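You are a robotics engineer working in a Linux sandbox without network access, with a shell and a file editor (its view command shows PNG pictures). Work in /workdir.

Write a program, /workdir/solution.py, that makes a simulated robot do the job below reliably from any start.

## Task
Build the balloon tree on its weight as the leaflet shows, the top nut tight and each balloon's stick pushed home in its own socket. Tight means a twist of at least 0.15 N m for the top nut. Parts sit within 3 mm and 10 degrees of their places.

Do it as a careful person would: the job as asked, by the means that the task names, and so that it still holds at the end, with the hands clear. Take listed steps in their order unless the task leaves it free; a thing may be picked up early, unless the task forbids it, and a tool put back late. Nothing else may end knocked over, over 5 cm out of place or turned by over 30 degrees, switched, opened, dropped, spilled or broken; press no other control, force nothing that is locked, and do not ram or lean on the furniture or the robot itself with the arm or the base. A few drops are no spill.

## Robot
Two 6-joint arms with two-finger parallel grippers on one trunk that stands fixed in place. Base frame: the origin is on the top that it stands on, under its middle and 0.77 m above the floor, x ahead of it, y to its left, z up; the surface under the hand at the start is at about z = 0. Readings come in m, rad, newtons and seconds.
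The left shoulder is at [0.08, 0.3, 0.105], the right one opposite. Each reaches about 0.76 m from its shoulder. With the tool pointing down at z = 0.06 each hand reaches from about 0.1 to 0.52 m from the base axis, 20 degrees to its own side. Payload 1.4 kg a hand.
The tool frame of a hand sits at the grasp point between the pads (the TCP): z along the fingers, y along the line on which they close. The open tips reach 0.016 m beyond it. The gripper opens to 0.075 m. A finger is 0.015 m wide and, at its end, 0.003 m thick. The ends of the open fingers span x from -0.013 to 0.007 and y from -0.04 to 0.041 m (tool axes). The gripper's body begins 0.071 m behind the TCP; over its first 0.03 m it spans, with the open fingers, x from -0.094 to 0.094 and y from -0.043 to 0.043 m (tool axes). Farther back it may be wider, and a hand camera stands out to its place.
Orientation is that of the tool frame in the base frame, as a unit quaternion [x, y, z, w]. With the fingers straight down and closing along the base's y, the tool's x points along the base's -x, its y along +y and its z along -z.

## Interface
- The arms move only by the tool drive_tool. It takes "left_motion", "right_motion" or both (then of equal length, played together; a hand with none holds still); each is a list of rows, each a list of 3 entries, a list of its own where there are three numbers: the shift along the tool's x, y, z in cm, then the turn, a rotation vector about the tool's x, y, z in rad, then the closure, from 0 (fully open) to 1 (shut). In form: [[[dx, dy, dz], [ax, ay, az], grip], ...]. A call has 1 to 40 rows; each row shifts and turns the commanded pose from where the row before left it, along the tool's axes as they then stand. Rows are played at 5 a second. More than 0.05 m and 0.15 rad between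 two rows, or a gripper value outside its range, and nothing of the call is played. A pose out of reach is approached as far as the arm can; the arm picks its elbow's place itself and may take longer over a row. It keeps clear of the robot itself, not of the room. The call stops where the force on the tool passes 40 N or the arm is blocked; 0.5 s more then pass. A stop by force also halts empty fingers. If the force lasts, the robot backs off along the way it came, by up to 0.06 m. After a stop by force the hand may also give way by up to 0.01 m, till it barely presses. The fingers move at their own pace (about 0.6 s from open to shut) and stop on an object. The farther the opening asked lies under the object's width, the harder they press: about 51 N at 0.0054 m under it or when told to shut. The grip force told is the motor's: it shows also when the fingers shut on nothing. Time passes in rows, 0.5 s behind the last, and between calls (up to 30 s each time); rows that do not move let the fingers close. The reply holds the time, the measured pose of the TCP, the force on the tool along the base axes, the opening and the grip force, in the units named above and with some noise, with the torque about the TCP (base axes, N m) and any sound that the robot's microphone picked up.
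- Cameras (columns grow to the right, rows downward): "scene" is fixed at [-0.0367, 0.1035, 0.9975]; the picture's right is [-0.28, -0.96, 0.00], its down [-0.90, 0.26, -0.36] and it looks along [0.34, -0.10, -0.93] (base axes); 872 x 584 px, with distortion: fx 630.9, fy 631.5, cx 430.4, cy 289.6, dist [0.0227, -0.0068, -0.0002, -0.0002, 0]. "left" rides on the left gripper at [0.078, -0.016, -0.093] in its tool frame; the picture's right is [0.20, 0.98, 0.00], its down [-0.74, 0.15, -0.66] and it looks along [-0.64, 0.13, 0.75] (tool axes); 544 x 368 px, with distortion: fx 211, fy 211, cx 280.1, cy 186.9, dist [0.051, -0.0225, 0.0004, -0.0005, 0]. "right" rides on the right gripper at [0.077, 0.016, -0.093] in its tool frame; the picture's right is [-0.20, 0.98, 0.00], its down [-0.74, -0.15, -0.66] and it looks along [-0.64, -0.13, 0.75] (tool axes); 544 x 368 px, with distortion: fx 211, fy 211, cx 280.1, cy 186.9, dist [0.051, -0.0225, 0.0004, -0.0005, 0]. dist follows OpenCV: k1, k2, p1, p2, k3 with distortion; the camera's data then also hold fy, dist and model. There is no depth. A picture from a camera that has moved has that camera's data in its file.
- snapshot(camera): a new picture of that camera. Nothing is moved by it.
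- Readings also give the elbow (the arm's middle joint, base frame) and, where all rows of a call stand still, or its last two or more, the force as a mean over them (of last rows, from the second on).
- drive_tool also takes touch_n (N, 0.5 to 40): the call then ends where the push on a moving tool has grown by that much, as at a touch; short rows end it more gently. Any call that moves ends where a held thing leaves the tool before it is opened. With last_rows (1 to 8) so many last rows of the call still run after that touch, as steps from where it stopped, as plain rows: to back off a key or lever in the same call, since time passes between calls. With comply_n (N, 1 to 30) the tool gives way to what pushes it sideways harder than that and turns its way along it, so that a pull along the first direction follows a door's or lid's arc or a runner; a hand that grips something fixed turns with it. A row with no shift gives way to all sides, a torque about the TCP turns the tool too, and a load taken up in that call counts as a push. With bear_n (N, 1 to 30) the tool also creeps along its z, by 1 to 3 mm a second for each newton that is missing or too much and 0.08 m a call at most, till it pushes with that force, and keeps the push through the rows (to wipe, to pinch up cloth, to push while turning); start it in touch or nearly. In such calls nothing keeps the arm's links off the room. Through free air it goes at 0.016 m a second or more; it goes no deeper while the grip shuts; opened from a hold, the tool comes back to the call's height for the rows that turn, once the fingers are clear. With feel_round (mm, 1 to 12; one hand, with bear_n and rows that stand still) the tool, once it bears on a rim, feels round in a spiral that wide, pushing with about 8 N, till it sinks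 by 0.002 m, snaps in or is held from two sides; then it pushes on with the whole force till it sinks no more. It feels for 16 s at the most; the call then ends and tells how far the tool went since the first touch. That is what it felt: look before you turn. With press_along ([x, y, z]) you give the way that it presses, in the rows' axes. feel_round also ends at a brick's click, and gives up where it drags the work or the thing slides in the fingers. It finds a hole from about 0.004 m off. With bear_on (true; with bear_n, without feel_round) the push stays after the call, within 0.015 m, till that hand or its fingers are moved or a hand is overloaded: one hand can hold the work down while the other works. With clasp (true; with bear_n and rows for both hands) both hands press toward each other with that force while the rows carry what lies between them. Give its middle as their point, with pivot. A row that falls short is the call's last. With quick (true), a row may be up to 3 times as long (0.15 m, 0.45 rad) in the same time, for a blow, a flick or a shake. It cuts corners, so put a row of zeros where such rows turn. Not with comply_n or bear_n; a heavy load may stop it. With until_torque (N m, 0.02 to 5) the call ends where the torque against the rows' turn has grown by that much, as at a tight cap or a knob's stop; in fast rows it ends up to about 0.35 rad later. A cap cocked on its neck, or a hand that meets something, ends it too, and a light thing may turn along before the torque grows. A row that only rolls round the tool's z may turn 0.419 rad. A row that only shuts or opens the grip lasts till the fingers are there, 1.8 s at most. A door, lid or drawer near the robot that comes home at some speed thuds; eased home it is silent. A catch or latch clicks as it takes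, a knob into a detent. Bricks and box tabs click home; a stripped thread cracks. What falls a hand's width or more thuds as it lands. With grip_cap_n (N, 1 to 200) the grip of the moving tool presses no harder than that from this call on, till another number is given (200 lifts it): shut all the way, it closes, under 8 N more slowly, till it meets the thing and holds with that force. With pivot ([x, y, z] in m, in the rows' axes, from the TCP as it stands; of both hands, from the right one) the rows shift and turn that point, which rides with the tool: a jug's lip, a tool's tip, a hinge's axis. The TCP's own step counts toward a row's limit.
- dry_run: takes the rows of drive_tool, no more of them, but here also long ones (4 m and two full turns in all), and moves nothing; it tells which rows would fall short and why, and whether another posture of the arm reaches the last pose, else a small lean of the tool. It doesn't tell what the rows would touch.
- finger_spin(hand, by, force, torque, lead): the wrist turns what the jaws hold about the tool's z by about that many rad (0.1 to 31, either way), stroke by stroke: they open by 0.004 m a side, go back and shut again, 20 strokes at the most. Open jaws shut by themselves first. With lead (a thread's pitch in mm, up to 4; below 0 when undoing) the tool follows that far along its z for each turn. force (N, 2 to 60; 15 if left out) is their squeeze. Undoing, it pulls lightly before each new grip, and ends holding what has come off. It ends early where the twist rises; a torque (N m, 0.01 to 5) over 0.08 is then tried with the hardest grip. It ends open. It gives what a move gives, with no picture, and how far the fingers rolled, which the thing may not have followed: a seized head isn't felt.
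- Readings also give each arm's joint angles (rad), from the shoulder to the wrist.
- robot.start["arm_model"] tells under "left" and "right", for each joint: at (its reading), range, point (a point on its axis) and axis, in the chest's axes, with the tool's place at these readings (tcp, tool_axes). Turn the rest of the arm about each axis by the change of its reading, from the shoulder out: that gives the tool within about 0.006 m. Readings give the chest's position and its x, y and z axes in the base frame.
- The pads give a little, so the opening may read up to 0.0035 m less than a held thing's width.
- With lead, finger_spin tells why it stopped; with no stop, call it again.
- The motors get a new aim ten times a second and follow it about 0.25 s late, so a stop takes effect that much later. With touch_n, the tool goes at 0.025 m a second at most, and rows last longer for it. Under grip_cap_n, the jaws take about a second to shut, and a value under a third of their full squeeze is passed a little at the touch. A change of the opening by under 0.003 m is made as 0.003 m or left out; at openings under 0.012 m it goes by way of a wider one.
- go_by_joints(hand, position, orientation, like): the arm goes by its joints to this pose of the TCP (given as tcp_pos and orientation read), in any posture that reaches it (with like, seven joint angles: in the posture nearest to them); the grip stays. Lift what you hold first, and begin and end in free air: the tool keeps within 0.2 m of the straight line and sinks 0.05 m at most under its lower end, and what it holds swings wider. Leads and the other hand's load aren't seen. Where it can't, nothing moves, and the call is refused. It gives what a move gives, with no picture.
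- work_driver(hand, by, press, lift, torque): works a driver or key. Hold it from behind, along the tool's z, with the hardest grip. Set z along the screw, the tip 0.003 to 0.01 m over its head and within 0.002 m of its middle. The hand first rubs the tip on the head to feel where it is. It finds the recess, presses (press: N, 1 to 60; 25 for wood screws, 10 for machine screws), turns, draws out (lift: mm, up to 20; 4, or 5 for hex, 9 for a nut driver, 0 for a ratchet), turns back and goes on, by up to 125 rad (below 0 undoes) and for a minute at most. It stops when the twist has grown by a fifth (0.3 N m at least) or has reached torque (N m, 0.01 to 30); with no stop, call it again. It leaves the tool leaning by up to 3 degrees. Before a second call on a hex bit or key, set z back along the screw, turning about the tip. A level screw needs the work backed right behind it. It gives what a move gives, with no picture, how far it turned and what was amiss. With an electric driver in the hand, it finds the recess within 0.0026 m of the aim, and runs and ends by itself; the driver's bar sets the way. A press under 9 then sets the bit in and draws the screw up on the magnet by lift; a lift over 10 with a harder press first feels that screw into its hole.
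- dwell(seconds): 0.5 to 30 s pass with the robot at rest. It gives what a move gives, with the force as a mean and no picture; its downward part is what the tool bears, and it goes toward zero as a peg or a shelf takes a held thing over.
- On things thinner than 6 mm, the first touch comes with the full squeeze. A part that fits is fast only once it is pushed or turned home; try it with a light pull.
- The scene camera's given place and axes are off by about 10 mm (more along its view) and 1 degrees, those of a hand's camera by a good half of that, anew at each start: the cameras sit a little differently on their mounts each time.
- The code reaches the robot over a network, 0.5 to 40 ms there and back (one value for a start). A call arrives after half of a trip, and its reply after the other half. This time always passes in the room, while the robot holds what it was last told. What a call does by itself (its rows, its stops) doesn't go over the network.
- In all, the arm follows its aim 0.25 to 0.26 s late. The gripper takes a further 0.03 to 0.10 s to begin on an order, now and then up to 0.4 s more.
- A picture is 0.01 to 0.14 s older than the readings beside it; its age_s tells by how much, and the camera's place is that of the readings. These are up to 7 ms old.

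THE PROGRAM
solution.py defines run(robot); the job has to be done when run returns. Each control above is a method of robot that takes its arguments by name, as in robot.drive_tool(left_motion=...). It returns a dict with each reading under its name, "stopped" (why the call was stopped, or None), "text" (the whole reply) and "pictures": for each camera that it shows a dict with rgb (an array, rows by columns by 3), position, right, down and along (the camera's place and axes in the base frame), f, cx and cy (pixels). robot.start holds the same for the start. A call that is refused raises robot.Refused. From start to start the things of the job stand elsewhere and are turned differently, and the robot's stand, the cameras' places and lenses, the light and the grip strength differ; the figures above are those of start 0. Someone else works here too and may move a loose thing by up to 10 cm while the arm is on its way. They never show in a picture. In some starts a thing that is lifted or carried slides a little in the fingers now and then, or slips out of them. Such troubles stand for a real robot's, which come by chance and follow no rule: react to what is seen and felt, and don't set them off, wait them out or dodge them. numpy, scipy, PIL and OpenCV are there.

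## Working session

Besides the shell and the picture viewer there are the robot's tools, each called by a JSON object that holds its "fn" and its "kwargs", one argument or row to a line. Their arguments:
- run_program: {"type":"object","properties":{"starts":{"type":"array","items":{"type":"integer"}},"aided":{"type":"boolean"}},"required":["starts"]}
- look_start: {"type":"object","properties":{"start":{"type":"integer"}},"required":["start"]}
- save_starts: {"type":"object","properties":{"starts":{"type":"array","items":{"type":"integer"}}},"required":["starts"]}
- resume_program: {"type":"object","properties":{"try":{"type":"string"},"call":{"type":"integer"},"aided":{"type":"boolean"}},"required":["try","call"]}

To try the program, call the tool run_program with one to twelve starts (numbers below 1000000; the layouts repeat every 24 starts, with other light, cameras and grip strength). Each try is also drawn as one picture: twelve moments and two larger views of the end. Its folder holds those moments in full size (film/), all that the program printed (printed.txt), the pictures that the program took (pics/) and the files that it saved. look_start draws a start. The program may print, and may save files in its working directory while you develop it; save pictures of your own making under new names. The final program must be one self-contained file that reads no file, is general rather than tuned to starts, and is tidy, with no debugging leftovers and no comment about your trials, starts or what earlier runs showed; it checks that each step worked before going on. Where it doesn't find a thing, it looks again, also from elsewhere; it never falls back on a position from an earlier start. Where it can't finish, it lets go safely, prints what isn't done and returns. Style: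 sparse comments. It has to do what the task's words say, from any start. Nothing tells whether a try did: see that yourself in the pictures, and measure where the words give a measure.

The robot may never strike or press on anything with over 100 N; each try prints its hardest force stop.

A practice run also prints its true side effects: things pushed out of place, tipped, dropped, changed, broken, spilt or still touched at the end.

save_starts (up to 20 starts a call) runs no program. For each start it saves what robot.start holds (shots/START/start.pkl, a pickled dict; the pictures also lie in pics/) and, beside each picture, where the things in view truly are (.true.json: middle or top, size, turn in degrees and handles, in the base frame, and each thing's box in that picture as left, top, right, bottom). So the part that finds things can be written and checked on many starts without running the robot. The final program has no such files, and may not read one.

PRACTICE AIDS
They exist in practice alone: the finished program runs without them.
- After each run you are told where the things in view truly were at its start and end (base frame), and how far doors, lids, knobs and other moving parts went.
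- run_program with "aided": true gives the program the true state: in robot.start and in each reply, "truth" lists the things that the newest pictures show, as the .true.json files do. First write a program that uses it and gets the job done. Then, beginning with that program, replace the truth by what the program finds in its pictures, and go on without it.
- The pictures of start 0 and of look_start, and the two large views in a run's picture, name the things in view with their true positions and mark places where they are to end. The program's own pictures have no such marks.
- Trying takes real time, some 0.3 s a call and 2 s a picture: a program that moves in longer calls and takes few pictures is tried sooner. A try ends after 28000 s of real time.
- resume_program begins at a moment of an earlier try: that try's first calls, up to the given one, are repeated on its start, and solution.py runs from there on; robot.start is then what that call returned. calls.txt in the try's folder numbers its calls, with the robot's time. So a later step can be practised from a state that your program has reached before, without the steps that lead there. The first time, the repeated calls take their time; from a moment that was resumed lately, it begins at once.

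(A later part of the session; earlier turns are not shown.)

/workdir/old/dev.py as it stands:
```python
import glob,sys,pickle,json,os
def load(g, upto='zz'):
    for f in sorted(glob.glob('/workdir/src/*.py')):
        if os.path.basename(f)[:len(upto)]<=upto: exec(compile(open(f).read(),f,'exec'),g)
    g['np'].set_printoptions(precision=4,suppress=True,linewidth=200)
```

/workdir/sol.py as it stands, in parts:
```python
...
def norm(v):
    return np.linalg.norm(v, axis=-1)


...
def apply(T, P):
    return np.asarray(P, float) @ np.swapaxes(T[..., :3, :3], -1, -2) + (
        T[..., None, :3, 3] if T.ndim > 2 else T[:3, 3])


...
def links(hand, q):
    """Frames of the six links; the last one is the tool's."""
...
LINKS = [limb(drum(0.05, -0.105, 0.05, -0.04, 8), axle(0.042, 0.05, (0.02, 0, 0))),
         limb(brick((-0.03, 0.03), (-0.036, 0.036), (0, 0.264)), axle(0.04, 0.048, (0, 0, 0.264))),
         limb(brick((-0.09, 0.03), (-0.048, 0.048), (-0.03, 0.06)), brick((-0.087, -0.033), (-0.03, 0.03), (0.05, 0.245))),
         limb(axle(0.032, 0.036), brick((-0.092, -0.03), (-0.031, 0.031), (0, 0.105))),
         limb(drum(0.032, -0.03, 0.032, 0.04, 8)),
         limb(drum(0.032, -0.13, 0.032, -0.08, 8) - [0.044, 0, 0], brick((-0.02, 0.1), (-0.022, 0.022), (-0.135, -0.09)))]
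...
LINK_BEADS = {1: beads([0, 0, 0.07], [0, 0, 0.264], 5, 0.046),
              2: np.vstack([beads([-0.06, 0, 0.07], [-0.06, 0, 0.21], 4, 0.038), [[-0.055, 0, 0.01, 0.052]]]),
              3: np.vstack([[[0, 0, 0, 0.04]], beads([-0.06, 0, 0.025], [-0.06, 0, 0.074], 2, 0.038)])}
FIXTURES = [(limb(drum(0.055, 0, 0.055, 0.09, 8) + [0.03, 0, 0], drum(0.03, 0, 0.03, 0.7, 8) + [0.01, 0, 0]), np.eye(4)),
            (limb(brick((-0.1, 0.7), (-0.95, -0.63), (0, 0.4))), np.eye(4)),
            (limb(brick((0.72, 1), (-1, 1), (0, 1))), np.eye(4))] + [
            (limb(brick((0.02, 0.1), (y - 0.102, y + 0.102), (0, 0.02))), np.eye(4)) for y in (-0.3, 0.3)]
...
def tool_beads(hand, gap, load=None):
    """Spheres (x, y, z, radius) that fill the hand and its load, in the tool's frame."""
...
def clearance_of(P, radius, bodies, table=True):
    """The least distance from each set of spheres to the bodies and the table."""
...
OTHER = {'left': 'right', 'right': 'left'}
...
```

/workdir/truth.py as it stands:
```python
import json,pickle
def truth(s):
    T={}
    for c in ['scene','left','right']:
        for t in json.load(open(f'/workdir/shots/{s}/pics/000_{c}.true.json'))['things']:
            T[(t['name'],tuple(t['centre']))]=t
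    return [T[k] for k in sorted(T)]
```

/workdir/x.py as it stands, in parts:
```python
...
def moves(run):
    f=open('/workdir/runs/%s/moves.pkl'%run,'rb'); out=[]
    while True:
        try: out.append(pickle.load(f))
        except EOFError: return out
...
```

```bash
cd /workdir && sed -n 215,232p src/f_find.py; cat t81.py; cat t72.py; grep -n "meet the\|!!" runs/039_start13/log.txt | cut -c1-260 | head -30; cat src/c_models.py | sed -n 1,200p | grep -n "LINKS\|PALM\|FINGER" 
```

```text
        for worth, T, sigma in sorted(options, key=lambda f: -f[0]):
            heart = apply(T, heart_of(kind))[None]
            free = all(shape.distance(apply(inv(B), heart))[0] > 0.005 for shape, B in known)
            if n and free and worth > 0.9:
                n -= 1
                found.append((kind, worth, T, sigma))
                known.append((SHAPES[kind], T))
                for shot in shots:
                    shot.blank(known[-1:])
    return found


def balance(shots, slabs):
    """Take each camera's colour cast out, going by the grey boards."""
    gains = {}
    for camera in {shot.camera for shot in shots}:
        greys = [BOARD_TINT[None] * 0.3]
        for shot in (s for s in shots if s.camera == camera):
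from x import *
job=offline('039_start13',1121); t=[t for t in job.parts(['teal']) if t.parent is None][0]
print(short(t.T),apply(t.T,heart_of('teal')), short(job.block.T), heading(job.block.T[:3,0]))
for lee in (0,.001,.002,.004):
    print(lee,{h:[desc(g) for g in job.take_options(h,t,lee)][:6] for h in HANDS})
room=job.room('left',('right',t),laden=False)
rows=[]
for g in grasps('teal'):
    for S in symmetries('teal'):
        T=t.T@S@g.G; q,m=room.solve(T)
        if T[2,2]<-.3:
            B=tool_beads('left',g.opening); fr=[room.stand@F for F in links('left',q)]; hand=apply(fr[5],B[:,:3])
            rows.append((round(float(m),2),desc(g),q.round(2),'env %.0f'%(1e3*clearance_of(hand,B[:,3],room.bodies)),'own %.0f'%(1e3*clearance_of(apply(inv(fr[1]),hand),B[:,3],[(LINKS[1],np.eye(4))],False)),'base %.0f'%(1e3*(norm(hand[:,:2]-fr[0][:2,3])-B[:,3]).min()), np.degrees(angle(T[:3,2],-EZ)).round()))
for r in sorted(rows,key=lambda r:-r[0])[:22]: print(*r)
from t71 import *
PICS[0]=False; ims=[]
def fresh(job):
    for t in job.world.things: t.shape=SHAPES[t.kind]
for run in sys.argv[1:]:
    job,h,shots=first_measure(run,'bow'); t=job.held(h); fresh(job)
    job.world.loosen(job.weight,NUDGED); job.world.loosen(t,in_hand_doubt(t.T,SLIDE)); job.study(shots,[t]); a0=t.agreement
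    t0=time.time(); T=job.where(t); others=job.bodies((*HANDS,t)); tool=job.tool(h)
    turns=pose(Rotation.from_rotvec(RNG.normal(size=(40,3))*0.33).as_matrix()); turns[0]=np.eye(4)
    fits=[settle(t.kind,tool@X@t.T,shots,others,LOOSE/2) for X in turns]
    own=fits[0][1]; fits.sort(key=lambda f:-f[1])
    print(run,'%.2f own %.2f'%(a0,own),' '.join('%.2f@%d/%.1f'%(a,np.degrees(angle(F[:3,2],T[:3,2])),1e3*norm(apply(F,[0,0,-PEG])-apply(T,[0,0,-PEG]))) for F,a in fits[:7]),'%.1fs'%(time.time()-t0))
    t.T=inv(tool)@fits[0][0]
    ims+=crops(job,t,shots[:2],out=260)
mont(ims,6,'v/a.png')
529:      #1131 drive_tool: None | right hand out of reach, approached as far as the arm can: row 1 (row 1: the arm would meet the other arm; short by 0.007 m and 0.017 rad)
530:      #1133 drive_tool: None | right hand out of reach, approached as far as the arm can: row 1 (row 1: the arm would meet the other arm; short by 0.018 m and 0.017 rad)
531:      #1135 drive_tool: None | right hand out of reach, approached as far as the arm can: row 1 (row 1: the arm would meet the other arm; short by 0.019 m and 0.017 rad)
532:    !! the fingers did not shut on the teal (in grip) #1140 t1612
545:    #1157 drive_tool: None | right hand out of reach, approached as far as the arm can: row 20 (row 20: the arm would meet the other arm; short by 0.009 m and 0.017 rad)
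546:  !! the right arm was held up (in take) #1158 t1639
554:    #1167 drive_tool: None | right hand out of reach, approached as far as the arm can: row 1 (row 1: the arm would meet the other arm; short by 0.006 m and 0.017 rad)
555:  !! the right arm was held up (in take) #1168 t1646
563:    #1177 drive_tool: None | right hand out of reach, approached as far as the arm can: row 1 (row 1: the arm would meet the other arm; short by 0.007 m and 0.017 rad)
565:      #1180 drive_tool: None | right hand out of reach, approached as far as the arm can: row 1 (row 1: the arm would meet the other arm; short by 0.01 m and 0.017 rad)
567:      #1183 drive_tool: None | right hand out of reach, approached as far as the arm can: row 1 (row 1: the arm would meet the other arm; short by 0.007 m and 0.0 rad)
568:      #1185 drive_tool: None | right hand out of reach, approached as far as the arm can: row 1 (row 1: the arm would meet the robot's body; short by 0.021 m and 0.017 rad)
569:      #1187 drive_tool: None | right hand out of reach, approached as far as the arm can: row 1 (row 1: the arm would meet the robot's body; short by 0.018 m and 0.017 rad)
570:    !! the fingers did not shut on the teal (in grip) #1192 t1664
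585:      #1212 drive_tool: None | right hand out of reach, approached as far as the arm can: row 1 (row 1: the arm would meet the other arm; short by 0.005 m and 0.0 rad)
586:      #1214 drive_tool: None | right hand out of reach, approached as far as the arm can: row 1 (row 1: the arm would meet the other arm; short by 0.014 m and 0.035 rad)
587:      #1216 drive_tool: None | right hand out of reach, approached as far as the arm can: row 1 (row 1: the arm would meet the other arm; short by 0.013 m and 0.017 rad)
588:    !! the fingers did not shut on the teal (in grip) #1221 t1702
146:FINGER = finger_shape()
147:PALM = limb(brick((-0.094, 0.012), (-0.048, 0.048), (-0.09, -0.063)))
148:LINKS = [limb(drum(0.05, -0.105, 0.05, -0.04, 8), axle(0.042, 0.05, (0.02, 0, 0))),
```

```bash
cd /workdir && grep -l "would meet" runs/0[3]*/log.txt; grep -h "would meet" runs/0[3]*/log.txt | cut -c1-200 | awk '{$1=$1};1' | sort | uniq -c | sort -rn | head -20; sed -n '/^LINKS/,/^$/p' src/*.py | head -30
```

```text
runs/038_start4/log.txt
runs/039_start13/log.txt
      1 #91 drive_tool: None | left hand out of reach, approached as far as the arm can: row 2 (row 2: the arm would meet the robot's body; short by 0.008 m and 0.0 rad)
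      1 #1216 drive_tool: None | right hand out of reach, approached as far as the arm can: row 1 (row 1: the arm would meet the other arm; short by 0.013 m and 0.017 rad)
      1 #1214 drive_tool: None | right hand out of reach, approached as far as the arm can: row 1 (row 1: the arm would meet the other arm; short by 0.014 m and 0.035 rad)
      1 #1212 drive_tool: None | right hand out of reach, approached as far as the arm can: row 1 (row 1: the arm would meet the other arm; short by 0.005 m and 0.0 rad)
      1 #1187 drive_tool: None | right hand out of reach, approached as far as the arm can: row 1 (row 1: the arm would meet the robot's body; short by 0.018 m and 0.017 rad)
      1 #1185 drive_tool: None | right hand out of reach, approached as far as the arm can: row 1 (row 1: the arm would meet the robot's body; short by 0.021 m and 0.017 rad)
      1 #1183 drive_tool: None | right hand out of reach, approached as far as the arm can: row 1 (row 1: the arm would meet the other arm; short by 0.007 m and 0.0 rad)
      1 #1180 drive_tool: None | right hand out of reach, approached as far as the arm can: row 1 (row 1: the arm would meet the other arm; short by 0.01 m and 0.017 rad)
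      1 #1177 drive_tool: None | right hand out of reach, approached as far as the arm can: row 1 (row 1: the arm would meet the other arm; short by 0.007 m and 0.017 rad)
      1 #1167 drive_tool: None | right hand out of reach, approached as far as the arm can: row 1 (row 1: the arm would meet the other arm; short by 0.006 m and 0.017 rad)
      1 #1157 drive_tool: None | right hand out of reach, approached as far as the arm can: row 20 (row 20: the arm would meet the other arm; short by 0.009 m and 0.017 rad)
      1 #1135 drive_tool: None | right hand out of reach, approached as far as the arm can: row 1 (row 1: the arm would meet the other arm; short by 0.019 m and 0.017 rad)
      1 #1133 drive_tool: None | right hand out of reach, approached as far as the arm can: row 1 (row 1: the arm would meet the other arm; short by 0.018 m and 0.017 rad)
      1 #1131 drive_tool: None | right hand out of reach, approached as far as the arm can: row 1 (row 1: the arm would meet the other arm; short by 0.007 m and 0.017 rad)
LINKS = [limb(drum(0.05, -0.105, 0.05, -0.04, 8), axle(0.042, 0.05, (0.02, 0, 0))),
         limb(brick((-0.03, 0.03), (-0.036, 0.036), (0, 0.264)), axle(0.04, 0.048, (0, 0, 0.264))),
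         limb(brick((-0.09, 0.03), (-0.048, 0.048), (-0.03, 0.06)), brick((-0.087, -0.033), (-0.03, 0.03), (0.05, 0.245))),
         limb(axle(0.032, 0.036), brick((-0.092, -0.03), (-0.031, 0.031), (0, 0.105))),
         limb(drum(0.032, -0.03, 0.032, 0.04, 8)),
         limb(drum(0.032, -0.13, 0.032, -0.08, 8) - [0.044, 0, 0], brick((-0.02, 0.1), (-0.022, 0.022), (-0.135, -0.09)))]
```

```bash
cd /workdir && cat > t82.py <<'E'
from x import *
run=sys.argv[1]; want=set(map(int,sys.argv[2:]))
last={}
for m in moves(run):
    last[m['h']]=m['q']
    if any(m['n0']<w<=m['n'] for w in want):
        h=m['h']; o=OTHER[h]; q=m['q']; fr=links(h,q); B=tool_beads(h,m['gap']); P=apply(fr[5],B[:,:3]); fo=links(o,last[o])
        d=[clearance_of(P,B[:,3],[(LINKS[k],fo[k])],False) for k in range(3)]
        ax=np.array([.06,.3*(1 if o=='left' else -1)])
        print(m['n'],h,q.round(2),'other',last[o].round(2),'tcp',(fr[5][:3,3]*1e3).round(),'z',fr[5][:3,2].round(2),'x',fr[5][:3,0].round(2),'d',np.round(np.array(d)*1e3),'fix',[round(1e3*float(clearance_of(P,B[:,3],[f],False))) for f in FIXTURES[:1]+FIXTURES[3:]],'axis %.0f'%(1e3*(norm(P[:,:2]-ax)-B[:,3]).min()),
          'linkfix',[round(1e3*float(clearance_of(apply(fr[k],b[:,:3]),b[:,3],FIXTURES[:1],False))) for k,b in LINK_BEADS.items()])
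E
export OMP_NUM_THREADS=1; python t82.py 039_start13 1131 1133 1135 1157 1167 1177 1180 1183 1185 1187 1212 1214 1216; python t82.py 038_start4 91
```

```text
1132 right [ 1.36  0.73  1.25  0.51  1.37 -0.51] other [-0.8  -0.39  1.62  1.18  1.56  0.02] tcp [166. 251.  42.] z [-0.07  0.62 -0.78] x [ 0.34 -0.72 -0.6 ] d [-0. 14. 60.] fix [60, 60, 42] axis 50 linkfix [60, 60, 60]
1134 right [ 1.36  0.74  1.25  0.51  1.37 -0.51] other [-0.8  -0.39  1.62  1.18  1.56  0.02] tcp [166. 251.  41.] z [-0.07  0.62 -0.78] x [ 0.34 -0.72 -0.6 ] d [-1. 13. 60.] fix [60, 60, 42] axis 50 linkfix [60, 60, 60]
1136 right [ 1.36  0.74  1.25  0.51  1.37 -0.51] other [-0.8  -0.39  1.62  1.18  1.56  0.02] tcp [166. 251.  41.] z [-0.07  0.62 -0.78] x [ 0.34 -0.72 -0.6 ] d [-1. 13. 60.] fix [60, 60, 42] axis 50 linkfix [60, 60, 60]
1158 right [1.34 0.61 1.38 0.5  1.32 0.8 ] other [-0.79 -0.39  1.62  1.19  1.56  0.01] tcp [112. 235.  77.] z [-0.11  0.63 -0.77] x [-0.83 -0.48 -0.28] d [15. 29. 60.] fix [60, 60, 38] axis 66 linkfix [60, 60, 60]
1168 right [1.34 0.61 1.38 0.5  1.32 0.81] other [-0.8  -0.39  1.62  1.19  1.56  0.01] tcp [111. 236.  77.] z [-0.11  0.63 -0.77] x [-0.83 -0.48 -0.27] d [14. 28. 60.] fix [60, 60, 38] axis 65 linkfix [60, 60, 60]
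1178 right [1.34 0.61 1.38 0.5  1.32 0.82] other [-0.8  -0.39  1.62  1.19  1.56  0.01] tcp [110. 236.  77.] z [-0.11  0.63 -0.77] x [-0.84 -0.48 -0.27] d [14. 28. 60.] fix [60, 60, 38] axis 64 linkfix [60, 60, 60]
1181 right [1.34 0.61 1.38 0.5  1.32 0.82] other [-0.8  -0.39  1.62  1.19  1.56  0.01] tcp [110. 236.  77.] z [-0.11  0.63 -0.77] x [-0.84 -0.48 -0.27] d [13. 27. 60.] fix [60, 60, 38] axis 64 linkfix [60, 60, 60]
1184 right [1.34 0.61 1.38 0.5  1.32 0.82] other [-0.8  -0.39  1.62  1.19  1.56  0.01] tcp [110. 236.  78.] z [-0.11  0.63 -0.77] x [-0.84 -0.48 -0.27] d [13. 27. 60.] fix [60, 60, 39] axis 64 linkfix [60, 60, 60]
1186 right [1.34 0.61 1.38 0.5  1.32 0.82] other [-0.8  -0.39  1.62  1.19  1.56  0.01] tcp [110. 236.  78.] z [-0.11  0.63 -0.77] x [-0.84 -0.48 -0.27] d [13. 27. 60.] fix [60, 60, 39] axis 64 linkfix [60, 60, 60]
1188 right [1.34 0.61 1.38 0.5  1.32 0.82] other [-0.8  -0.39  1.62  1.19  1.56  0.01] tcp [109. 237.  78.] z [-0.11  0.63 -0.77] x [-0.84 -0.48 -0.27] d [12. 26. 60.] fix [60, 60, 39] axis 63 linkfix [60, 60, 60]
1213 right [ 1.35  0.75  1.24  0.5   1.34 -0.51] other [-0.81 -0.39  1.62  1.19  1.56  0.01] tcp [167. 252.  38.] z [-0.09  0.62 -0.78] x [ 0.33 -0.72 -0.61] d [ 1. 15. 60.] fix [60, 60, 45] axis 52 linkfix [60, 60, 60]
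1215 right [ 1.35  0.75  1.24  0.5   1.34 -0.51] other [-0.81 -0.39  1.62  1.19  1.56  0.01] tcp [167. 254.  39.] z [-0.09  0.63 -0.78] x [ 0.33 -0.72 -0.62] d [ 0. 14. 60.] fix [60, 60, 45] axis 51 linkfix [60, 60, 60]
1217 right [ 1.35  0.75  1.24  0.5   1.34 -0.51] other [-0.81 -0.39  1.62  1.19  1.56  0.01] tcp [167. 254.  39.] z [-0.09  0.63 -0.77] x [ 0.33 -0.72 -0.62] d [ 1. 15. 60.] fix [60, 60, 45] axis 51 linkfix [60, 60, 60]
91 left [1.4  0.79 1.04 0.83 2.33 1.02] other [-0.8  -0.39  1.62  1.22  1.59  0.01] tcp [ 239. -218.   78.] z [ 0.73 -0.21 -0.64] x [-0.64  0.09 -0.76] d [31. 45. 60.] fix [60, 42, 60] axis 86 linkfix [60, 35, 60]
```

```bash
cd /workdir && export OMP_NUM_THREADS=1; python t81.py; python - <<'E'
import cv2
im=cv2.imread('/workdir/shots/13/pics/000_scene.png') if __import__('os').path.exists('/workdir/shots/13/pics/000_scene.png') else None
print(im is None)
import glob; print(glob.glob('/workdir/shots/13/*')+glob.glob('/workdir/shots/13/*/*'))
E
```

```text
[172 233   6] [0.1352 0.3308 0.0159] [302 241   0] -1.6185459970091436
0 {'left': [], 'right': []}
0.001 {'left': [], 'right': ['stick/a119/z41', 'stick/a119/z41', 'stick/a131/z41']}
0.002 {'left': ['stick/a-59/z41'], 'right': ['stick/a119/z32', 'stick/a108/z32', 'stick/a119/z41', 'stick/a108/z32', 'stick/a119/z32', 'stick/a119/z41']}
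0.004 {'left': ['stick/a-84/z32', 'stick/a84/z32', 'stick/a-59/z32', 'stick/a-59/z32', 'stick/a-72/z32', 'stick/a-72/z32'], 'right': ['stick/a119/z32', 'stick/a119/z32', 'stick/a108/z32', 'stick/a108/z32', 'stick/a119/z41', 'stick/a119/z41']}
0.44 stick/a-119/z32 [ 0.97  0.19  2.41  1.13  1.86 -0.12] env -13 own -14 base 45 37.0
0.44 stick/a-119/z32 [ 0.98  0.19  2.39  1.16  1.85 -0.11] env -8 own -11 base 48 37.0
0.44 stick/a-108/z32 [ 0.67  0.06  2.41  1.14  1.6  -0.56] env -13 own 0 base 67 26.0
0.43 stick/a-108/z32 [ 0.68  0.06  2.39  1.17  1.6  -0.56] env -16 own 0 base 69 26.0
0.42 stick/a-119/z32 [1.22 0.26 2.43 1.16 2.05 0.31] env -12 own -16 base 42 48.0
0.42 stick/a-119/z41 [ 0.97  0.15  2.43  1.15  1.86 -0.12] env -7 own -18 base 40 37.0
0.42 stick/a-108/z41 [ 0.65  0.03  2.42  1.17  1.61 -0.58] env -7 own 3 base 66 26.0
0.41 stick/a-108/z41 [ 0.65  0.03  2.44  1.14  1.61 -0.58] env -10 own 3 base 65 26.0
0.41 stick/a-119/z41 [ 0.74  0.24  2.36  1.19  1.67 -0.49] env -25 own 1 base 73 37.0
0.4 stick/a-119/z32 [1.2  0.26 2.45 1.13 2.06 0.29] env -17 own -19 base 38 48.0
0.4 stick/a-119/z32 [ 0.76  0.27  2.33  1.2   1.66 -0.48] env -33 own 6 base 79 37.0
0.4 stick/a-119/z41 [ 0.96  0.16  2.45  1.12  1.86 -0.13] env -10 own -21 base 38 37.0
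0.4 stick/a-131/z41 [ 0.97  0.4   2.35  1.2   1.88 -0.06] env -24 own -6 base 63 48.0
0.39 stick/a-119/z32 [1.39 0.49 2.42 1.21 2.22 0.75] env -38 own -2 base 51 64.0
0.39 stick/a-84/z32 [ 0.19  0.07  2.4   1.21  1.25 -1.05] env -11 own 22 base 80 34.0
0.39 stick/a-119/z41 [1.39 0.47 2.46 1.19 2.21 0.75] env -37 own -8 base 45 64.0
0.39 stick/a-119/z41 [1.22 0.23 2.46 1.15 2.05 0.31] env -12 own -25 base 34 48.0
0.39 stick/a-131/z41 [1.13 0.46 2.37 1.21 2.04 0.34] env -36 own -7 base 57 56.0
0.39 stick/a-108/z22 [1.58 0.48 2.45 1.21 2.29 0.9 ] env -33 own 5 base 45 67.0
0.38 stick/a-131/z32 [1.13 0.49 2.34 1.22 2.04 0.34] env -37 own 0 base 66 56.0
0.38 stick/a-131/z32 [ 0.98  0.43  2.31  1.22  1.87 -0.05] env -23 own 0 base 71 48.0
0.38 stick/a-72/z32 [ 0.   -0.02  2.43  1.22  1.16 -1.19] env -7 own 21 base 76 35.0
False
['/workdir/shots/13/start.pkl', '/workdir/shots/13/poses.pkl', '/workdir/shots/13/pics', '/workdir/shots/13/pics/000_scene.png', '/workdir/shots/13/pics/000_left.json', '/workdir/shots/13/pics/000_left.png', '/workdir/shots/13/pics/000_scene.json', '/workdir/shots/13/pics/000_scene.true.json', '/workdir/shots/13/pics/000_right.true.json', '/workdir/shots/13/pics/000_right.png', '/workdir/shots/13/pics/000_left.true.json', '/workdir/shots/13/pics/000_right.json']
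```

View /workdir/shots/13/pics/000_scene.png

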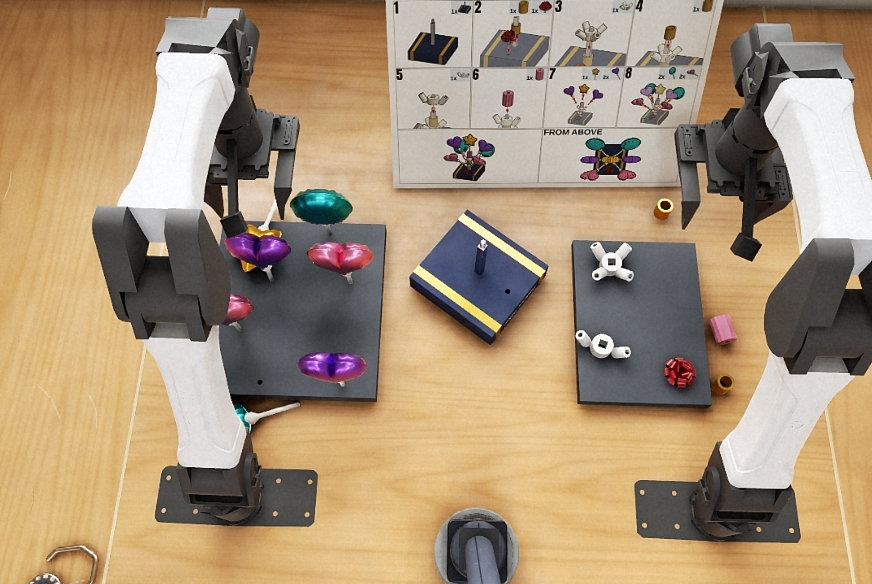

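```bash
cd /workdir && cat simall.sh; cat sim.py; sed -n 1,60p src/c_models.py
```

```text
#!/bin/bash
# simall.sh SEED layouts...
export OMP_NUM_THREADS=1 OPENBLAS_NUM_THREADS=1
S=$1; shift; python -c "import dev"
printf "%s\n" "$@" | xargs -P2 -I{} python sim.py $S {} 2>&1 | sed 's/ sl[LR]//g; s/ the / /g' | cut -c1-${W:-210}
"""Kinematic dry run of the whole plan on a layout's true poses."""
from x import *
import x
from truth import truth
def poses(s):
    fn='/workdir/shots/%d/poses.pkl'%s
    if os.path.exists(fn): return pickle.load(open(fn,'rb'))
    st=pickle.load(open('/workdir/shots/%d/start.pkl'%s,'rb')); shots=[Shot(c,p,None) for c,p in st['pictures'].items()]
    for x in shots: x.blank([])
    out=[]; seen=[]
    for t in sum([truth(k) for k in (s,s+24) if k<40],[]):
        k=KIND.get(t['name']) or ('leaflet' if 'leaflet' in t['name'] else None); c=np.array(t['centre'])
        if not k or any(k==a and norm(c-b)<.02 for a,b in seen): continue
        seen.append((k,c)); y,tl=np.radians([t['yaw'],t.get('tilt') or 0]); sh=SHAPES[k]
        if k in('weight','block','board','leaflet'): out.append((k,pose(rz(y),c*[1,1,0]))); continue
        Rs=[rz(y)] if tl<.2 else [rz(y+a)@rx(tl) for a in ((0,PI) if k in BALLOONS else (0,PI/2,PI,-PI/2))]
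        Ts=np.array([pose(R,c-R@sh.middle) for R in Rs]); G=brick(*[np.linspace(-.02,.02,7)]*2,[0])
        out.append((k,Ts[np.argmax([colour_score(sh,pose(None,G)@T,shots).max() for T in Ts])]))
    out.sort(key=lambda o:(['block','board','weight','leaflet']+[o[0]]).index(o[0])); pickle.dump(out,open(fn,'wb')); return out
class Fake:
    Refused=KeyError
    def __init__(s,st): s.start,s.n,s.log,s.truth=st,0,[],None
class Eye: pass
class Sim(Builder):
    def __init__(s,n,seed=0):
        super().__init__(Fake(pickle.load(open('/workdir/shots/%d/start.pkl'%n,'rb')))); r=np.random.default_rng(n+100*seed)
        for h in HANDS: s.world.error[h][:6]=r.normal(size=6)*.022; s.arms[h].q=s.arms[h].aim=PARK
        for k,T in poses(n): s.world.add(k,T,np.zeros(6)).sure=True
        if not s.parts(['leaflet']): s.world.add('leaflet',pose(rz(-PI/2),[.64,-.06,0]),np.zeros(6))
        s.block,s.board,s.weight,s.leaflet=[s.parts([k])[0] for k in('block','board','weight','leaflet')]; s.hops=0; s.ev=[]
    def play(s,h,aims,**o): s.robot.n+=1; return {'stopped':None,h+'_wrist_torque':[0,0,0]}
    def follow(s,h,path,force=None,**o):
        a=s.arms[h]; q=np.array(path[-1]); a.q=a.aim=q-Stance(h,q,a.way,0).terms@s.world.error[h]; return s.play(h,[])
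    def servo(s,h,goal,*a,**k): s.follow(h,[s.room(h).solve(goal)[0]])
    def set_gap(s,h,gap,**o):
        s.arms[h].gap=gap if gap else s.width; return s.arms[h].gap
    def grip(s,h,t,g,*a): s.width=g.width-.001; super().grip(h,t,g,*a)
    def snap(s,c): e=Eye(); e.C=s.tool(c)@s.world.mount[c] if c in HANDS else np.eye(4); return e
    def study(s,shots,things): return []
    def check_load(s,*a): pass
    def relax(s,h): pass
    def draw_out(s,*a): return True
    def locate(s,b): return False
    def take_stock(s): pass
    def run_nut(s,h,t): s.placed[TOP_NUT].T=TOP_NUT.T; return True
    def hand_over(s,*a): s.ev.append('h'); super().hand_over(*a)
    def set_down(s,h,*a,**k):
        t=s.held(h); s.ev.append('DOWN:'+t.kind); super().set_down(h,*a,**k); p=apply(t.T,heart_of(t.kind)); s.ev.append('z%.0f'%(p[2]*1e3))
        if t.kind in BALLOONS: R=rz(heading(t.T[:3,2])+PI/2)@rx(np.radians(83)); t.T=pose(R,[*(p-R@heart_of(t.kind))[:2],.003])
        else: t.T=max(at_rest(t.kind,p,[]),key=lambda T:T[:3,2]@t.T[:3,2])
    def examine(s,t): t.sure=True
    def put(s,h,p): super().put(h,p); s.ev.append(p.kind[:2]+h[0].upper()+'~'*bool(s.any_spin)+'!'*bool(s.tries>20))
    def advance(s):
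        if any(not t.parent for t in s.parts()): s.robot,r=None,s.robot; pickle.dump(s,open('/workdir/simlog/%s.pkl'%s.tag,'wb')); s.robot=r
        return x._adv(s)
    def recover(s):
        s.ev.append('SETBACK'); s.nset=getattr(s,'nset',0)+1
        if s.nset>1: raise RuntimeError('setbacks')
        x._rec(s)
if __name__=='__main__':
    import io,contextlib
    os.makedirs('simlog',exist_ok=True); seed=int(sys.argv[1])
    for n in map(int,sys.argv[2:]):
        LOG[0]=open('simlog/%d_%d.txt'%(n,seed),'w'); t0=time.process_time(); j=Sim(n,seed); j.tag='%d_%d'%(n,seed); miss=j.missing(); out=io.StringIO()
        try:
            with contextlib.redirect_stdout(out): j.build()
        except RuntimeError: pass
        except Exception: j.ev.append(traceback.format_exc()[-400:])
        print(n,miss or '',short(j.weight.T)[:-4],'%.0f'%np.degrees(heading(j.weight.T[:3,0])),' '.join(j.ev),'|',' / '.join(dict.fromkeys(out.getvalue().replace('Setback: ','').split('\n'))),'cpu%.0f'%(time.process_time()-t0),flush=True)


def ring_probes(shape, x, y):
    for s in np.linspace(-0.9, 0.9, 6):
        for k in (1, -1):
            shape.probe([[k * (x + 0.02), s * y, 0], [s * x, k * (y + 0.02), 0]], EZ, 'wood')


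def slab_shape(x, y, z):
    s = Shape(0.008).solid(brick((-x, x), (-y, y), (0, z)), 'grey', probes=0)
    s.probe(brick(np.linspace(-1, 1, 6) * (x - 0.008), np.linspace(-1, 1, 6) * (y - 0.008), [z]), EZ, 'grey')
    ring_probes(s, x, y)
    return s.done(2)


def leaflet_shape():
    side = ((-0.0965, 0), (0.054, 0.265), (0.057, 0.265), (-0.0935, 0))
    s = Shape(0.008).solid([[x, y, z] for x in (-0.21, 0.21) for y, z in side], 'white', 1e-3, False, probes=0)
    s.solid([[x, y, z] for x in (-0.2, 0.2) for y, z in ((-0.09, 0), (0.0965, 0), (0.056, 0.26))])
    for x in np.linspace(-0.2, 0.2, 9):
        s.probe([[x, -0.0965 + 0.568 * z, z] for z in (0.006, 0.02, 0.06)], -EY, 'white')
        s.probe([[x, -0.105, 0], [x, -0.125, 0]], EZ, 'wood')
    s.probe(brick((-0.24, -0.222, 0.222, 0.24), (-0.09, -0.07), [0]), EZ, 'wood')
    return s.done(1)


DECK, SHOULDER, ROD_TOP = 0.035, 0.116, 0.1276
BOW_HOLE = np.array([0, -0.048, DECK])


def weight_shape():
    s = Shape(0.005).solid(brick((-0.065, 0.065), (-0.07, 0.07), (0, DECK)), 'navy', probes=0)
    for x, side in ((0.0438, 1), (0.0565, -1), (-0.0438, -1), (-0.0565, 1)):
        s.outline([[x, -side * 0.07, DECK], [x, side * 0.07, DECK]], EZ, 'gold', False)
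    rows = np.linspace(-0.062, 0.062, 7)
    s.probe(brick((-0.034, -0.015, 0.015, 0.034), rows, [DECK]), EZ, 'navy')
    s.probe(brick((-0.05, 0.05), rows, [DECK]), EZ, 'gold')
    ring_probes(s, 0.065, 0.07)
    s.step = 0.002
    s.outline(circle(0.0035, 0, 12)[::-1] + BOW_HOLE, EZ, 'any')
    s.solid(np.vstack([square(0.0049, DECK - 0.001), square(0.0049, SHOULDER)]), 'any', probes=0)
    return s.solid(drum(0.004, SHOULDER - 0.001, 0.004, ROD_TOP, 12), 'any', 3e-4, probes=0).done(1)


SLEEVE, HUB, NUT = 0.0233, 0.0177, 0.034


def sleeve_shape():
    s = Shape(0.002).solid(drum(0.011, -SLEEVE / 2, 0.011, SLEEVE / 2), 'gold', probes=24)
    for turn in (0, PI):
        s.outline(circle(0.0075, SLEEVE / 2), EZ, 'gold', at=pose(rx(turn)))
    return s.done(0)


def socket_poses(azimuths, tilt, radius, z):
    return [pose(rz(np.radians(a))) @ pose(ry(np.radians(tilt)), [radius, 0, z]) for a in azimuths]


SOCKETS = {'hub4': socket_poses((45, 135, 225, 315), 50, 0.03175, 0.0216),
           'hub2': socket_poses((0, 180), 32, 0.0314, 0.0208)}
```

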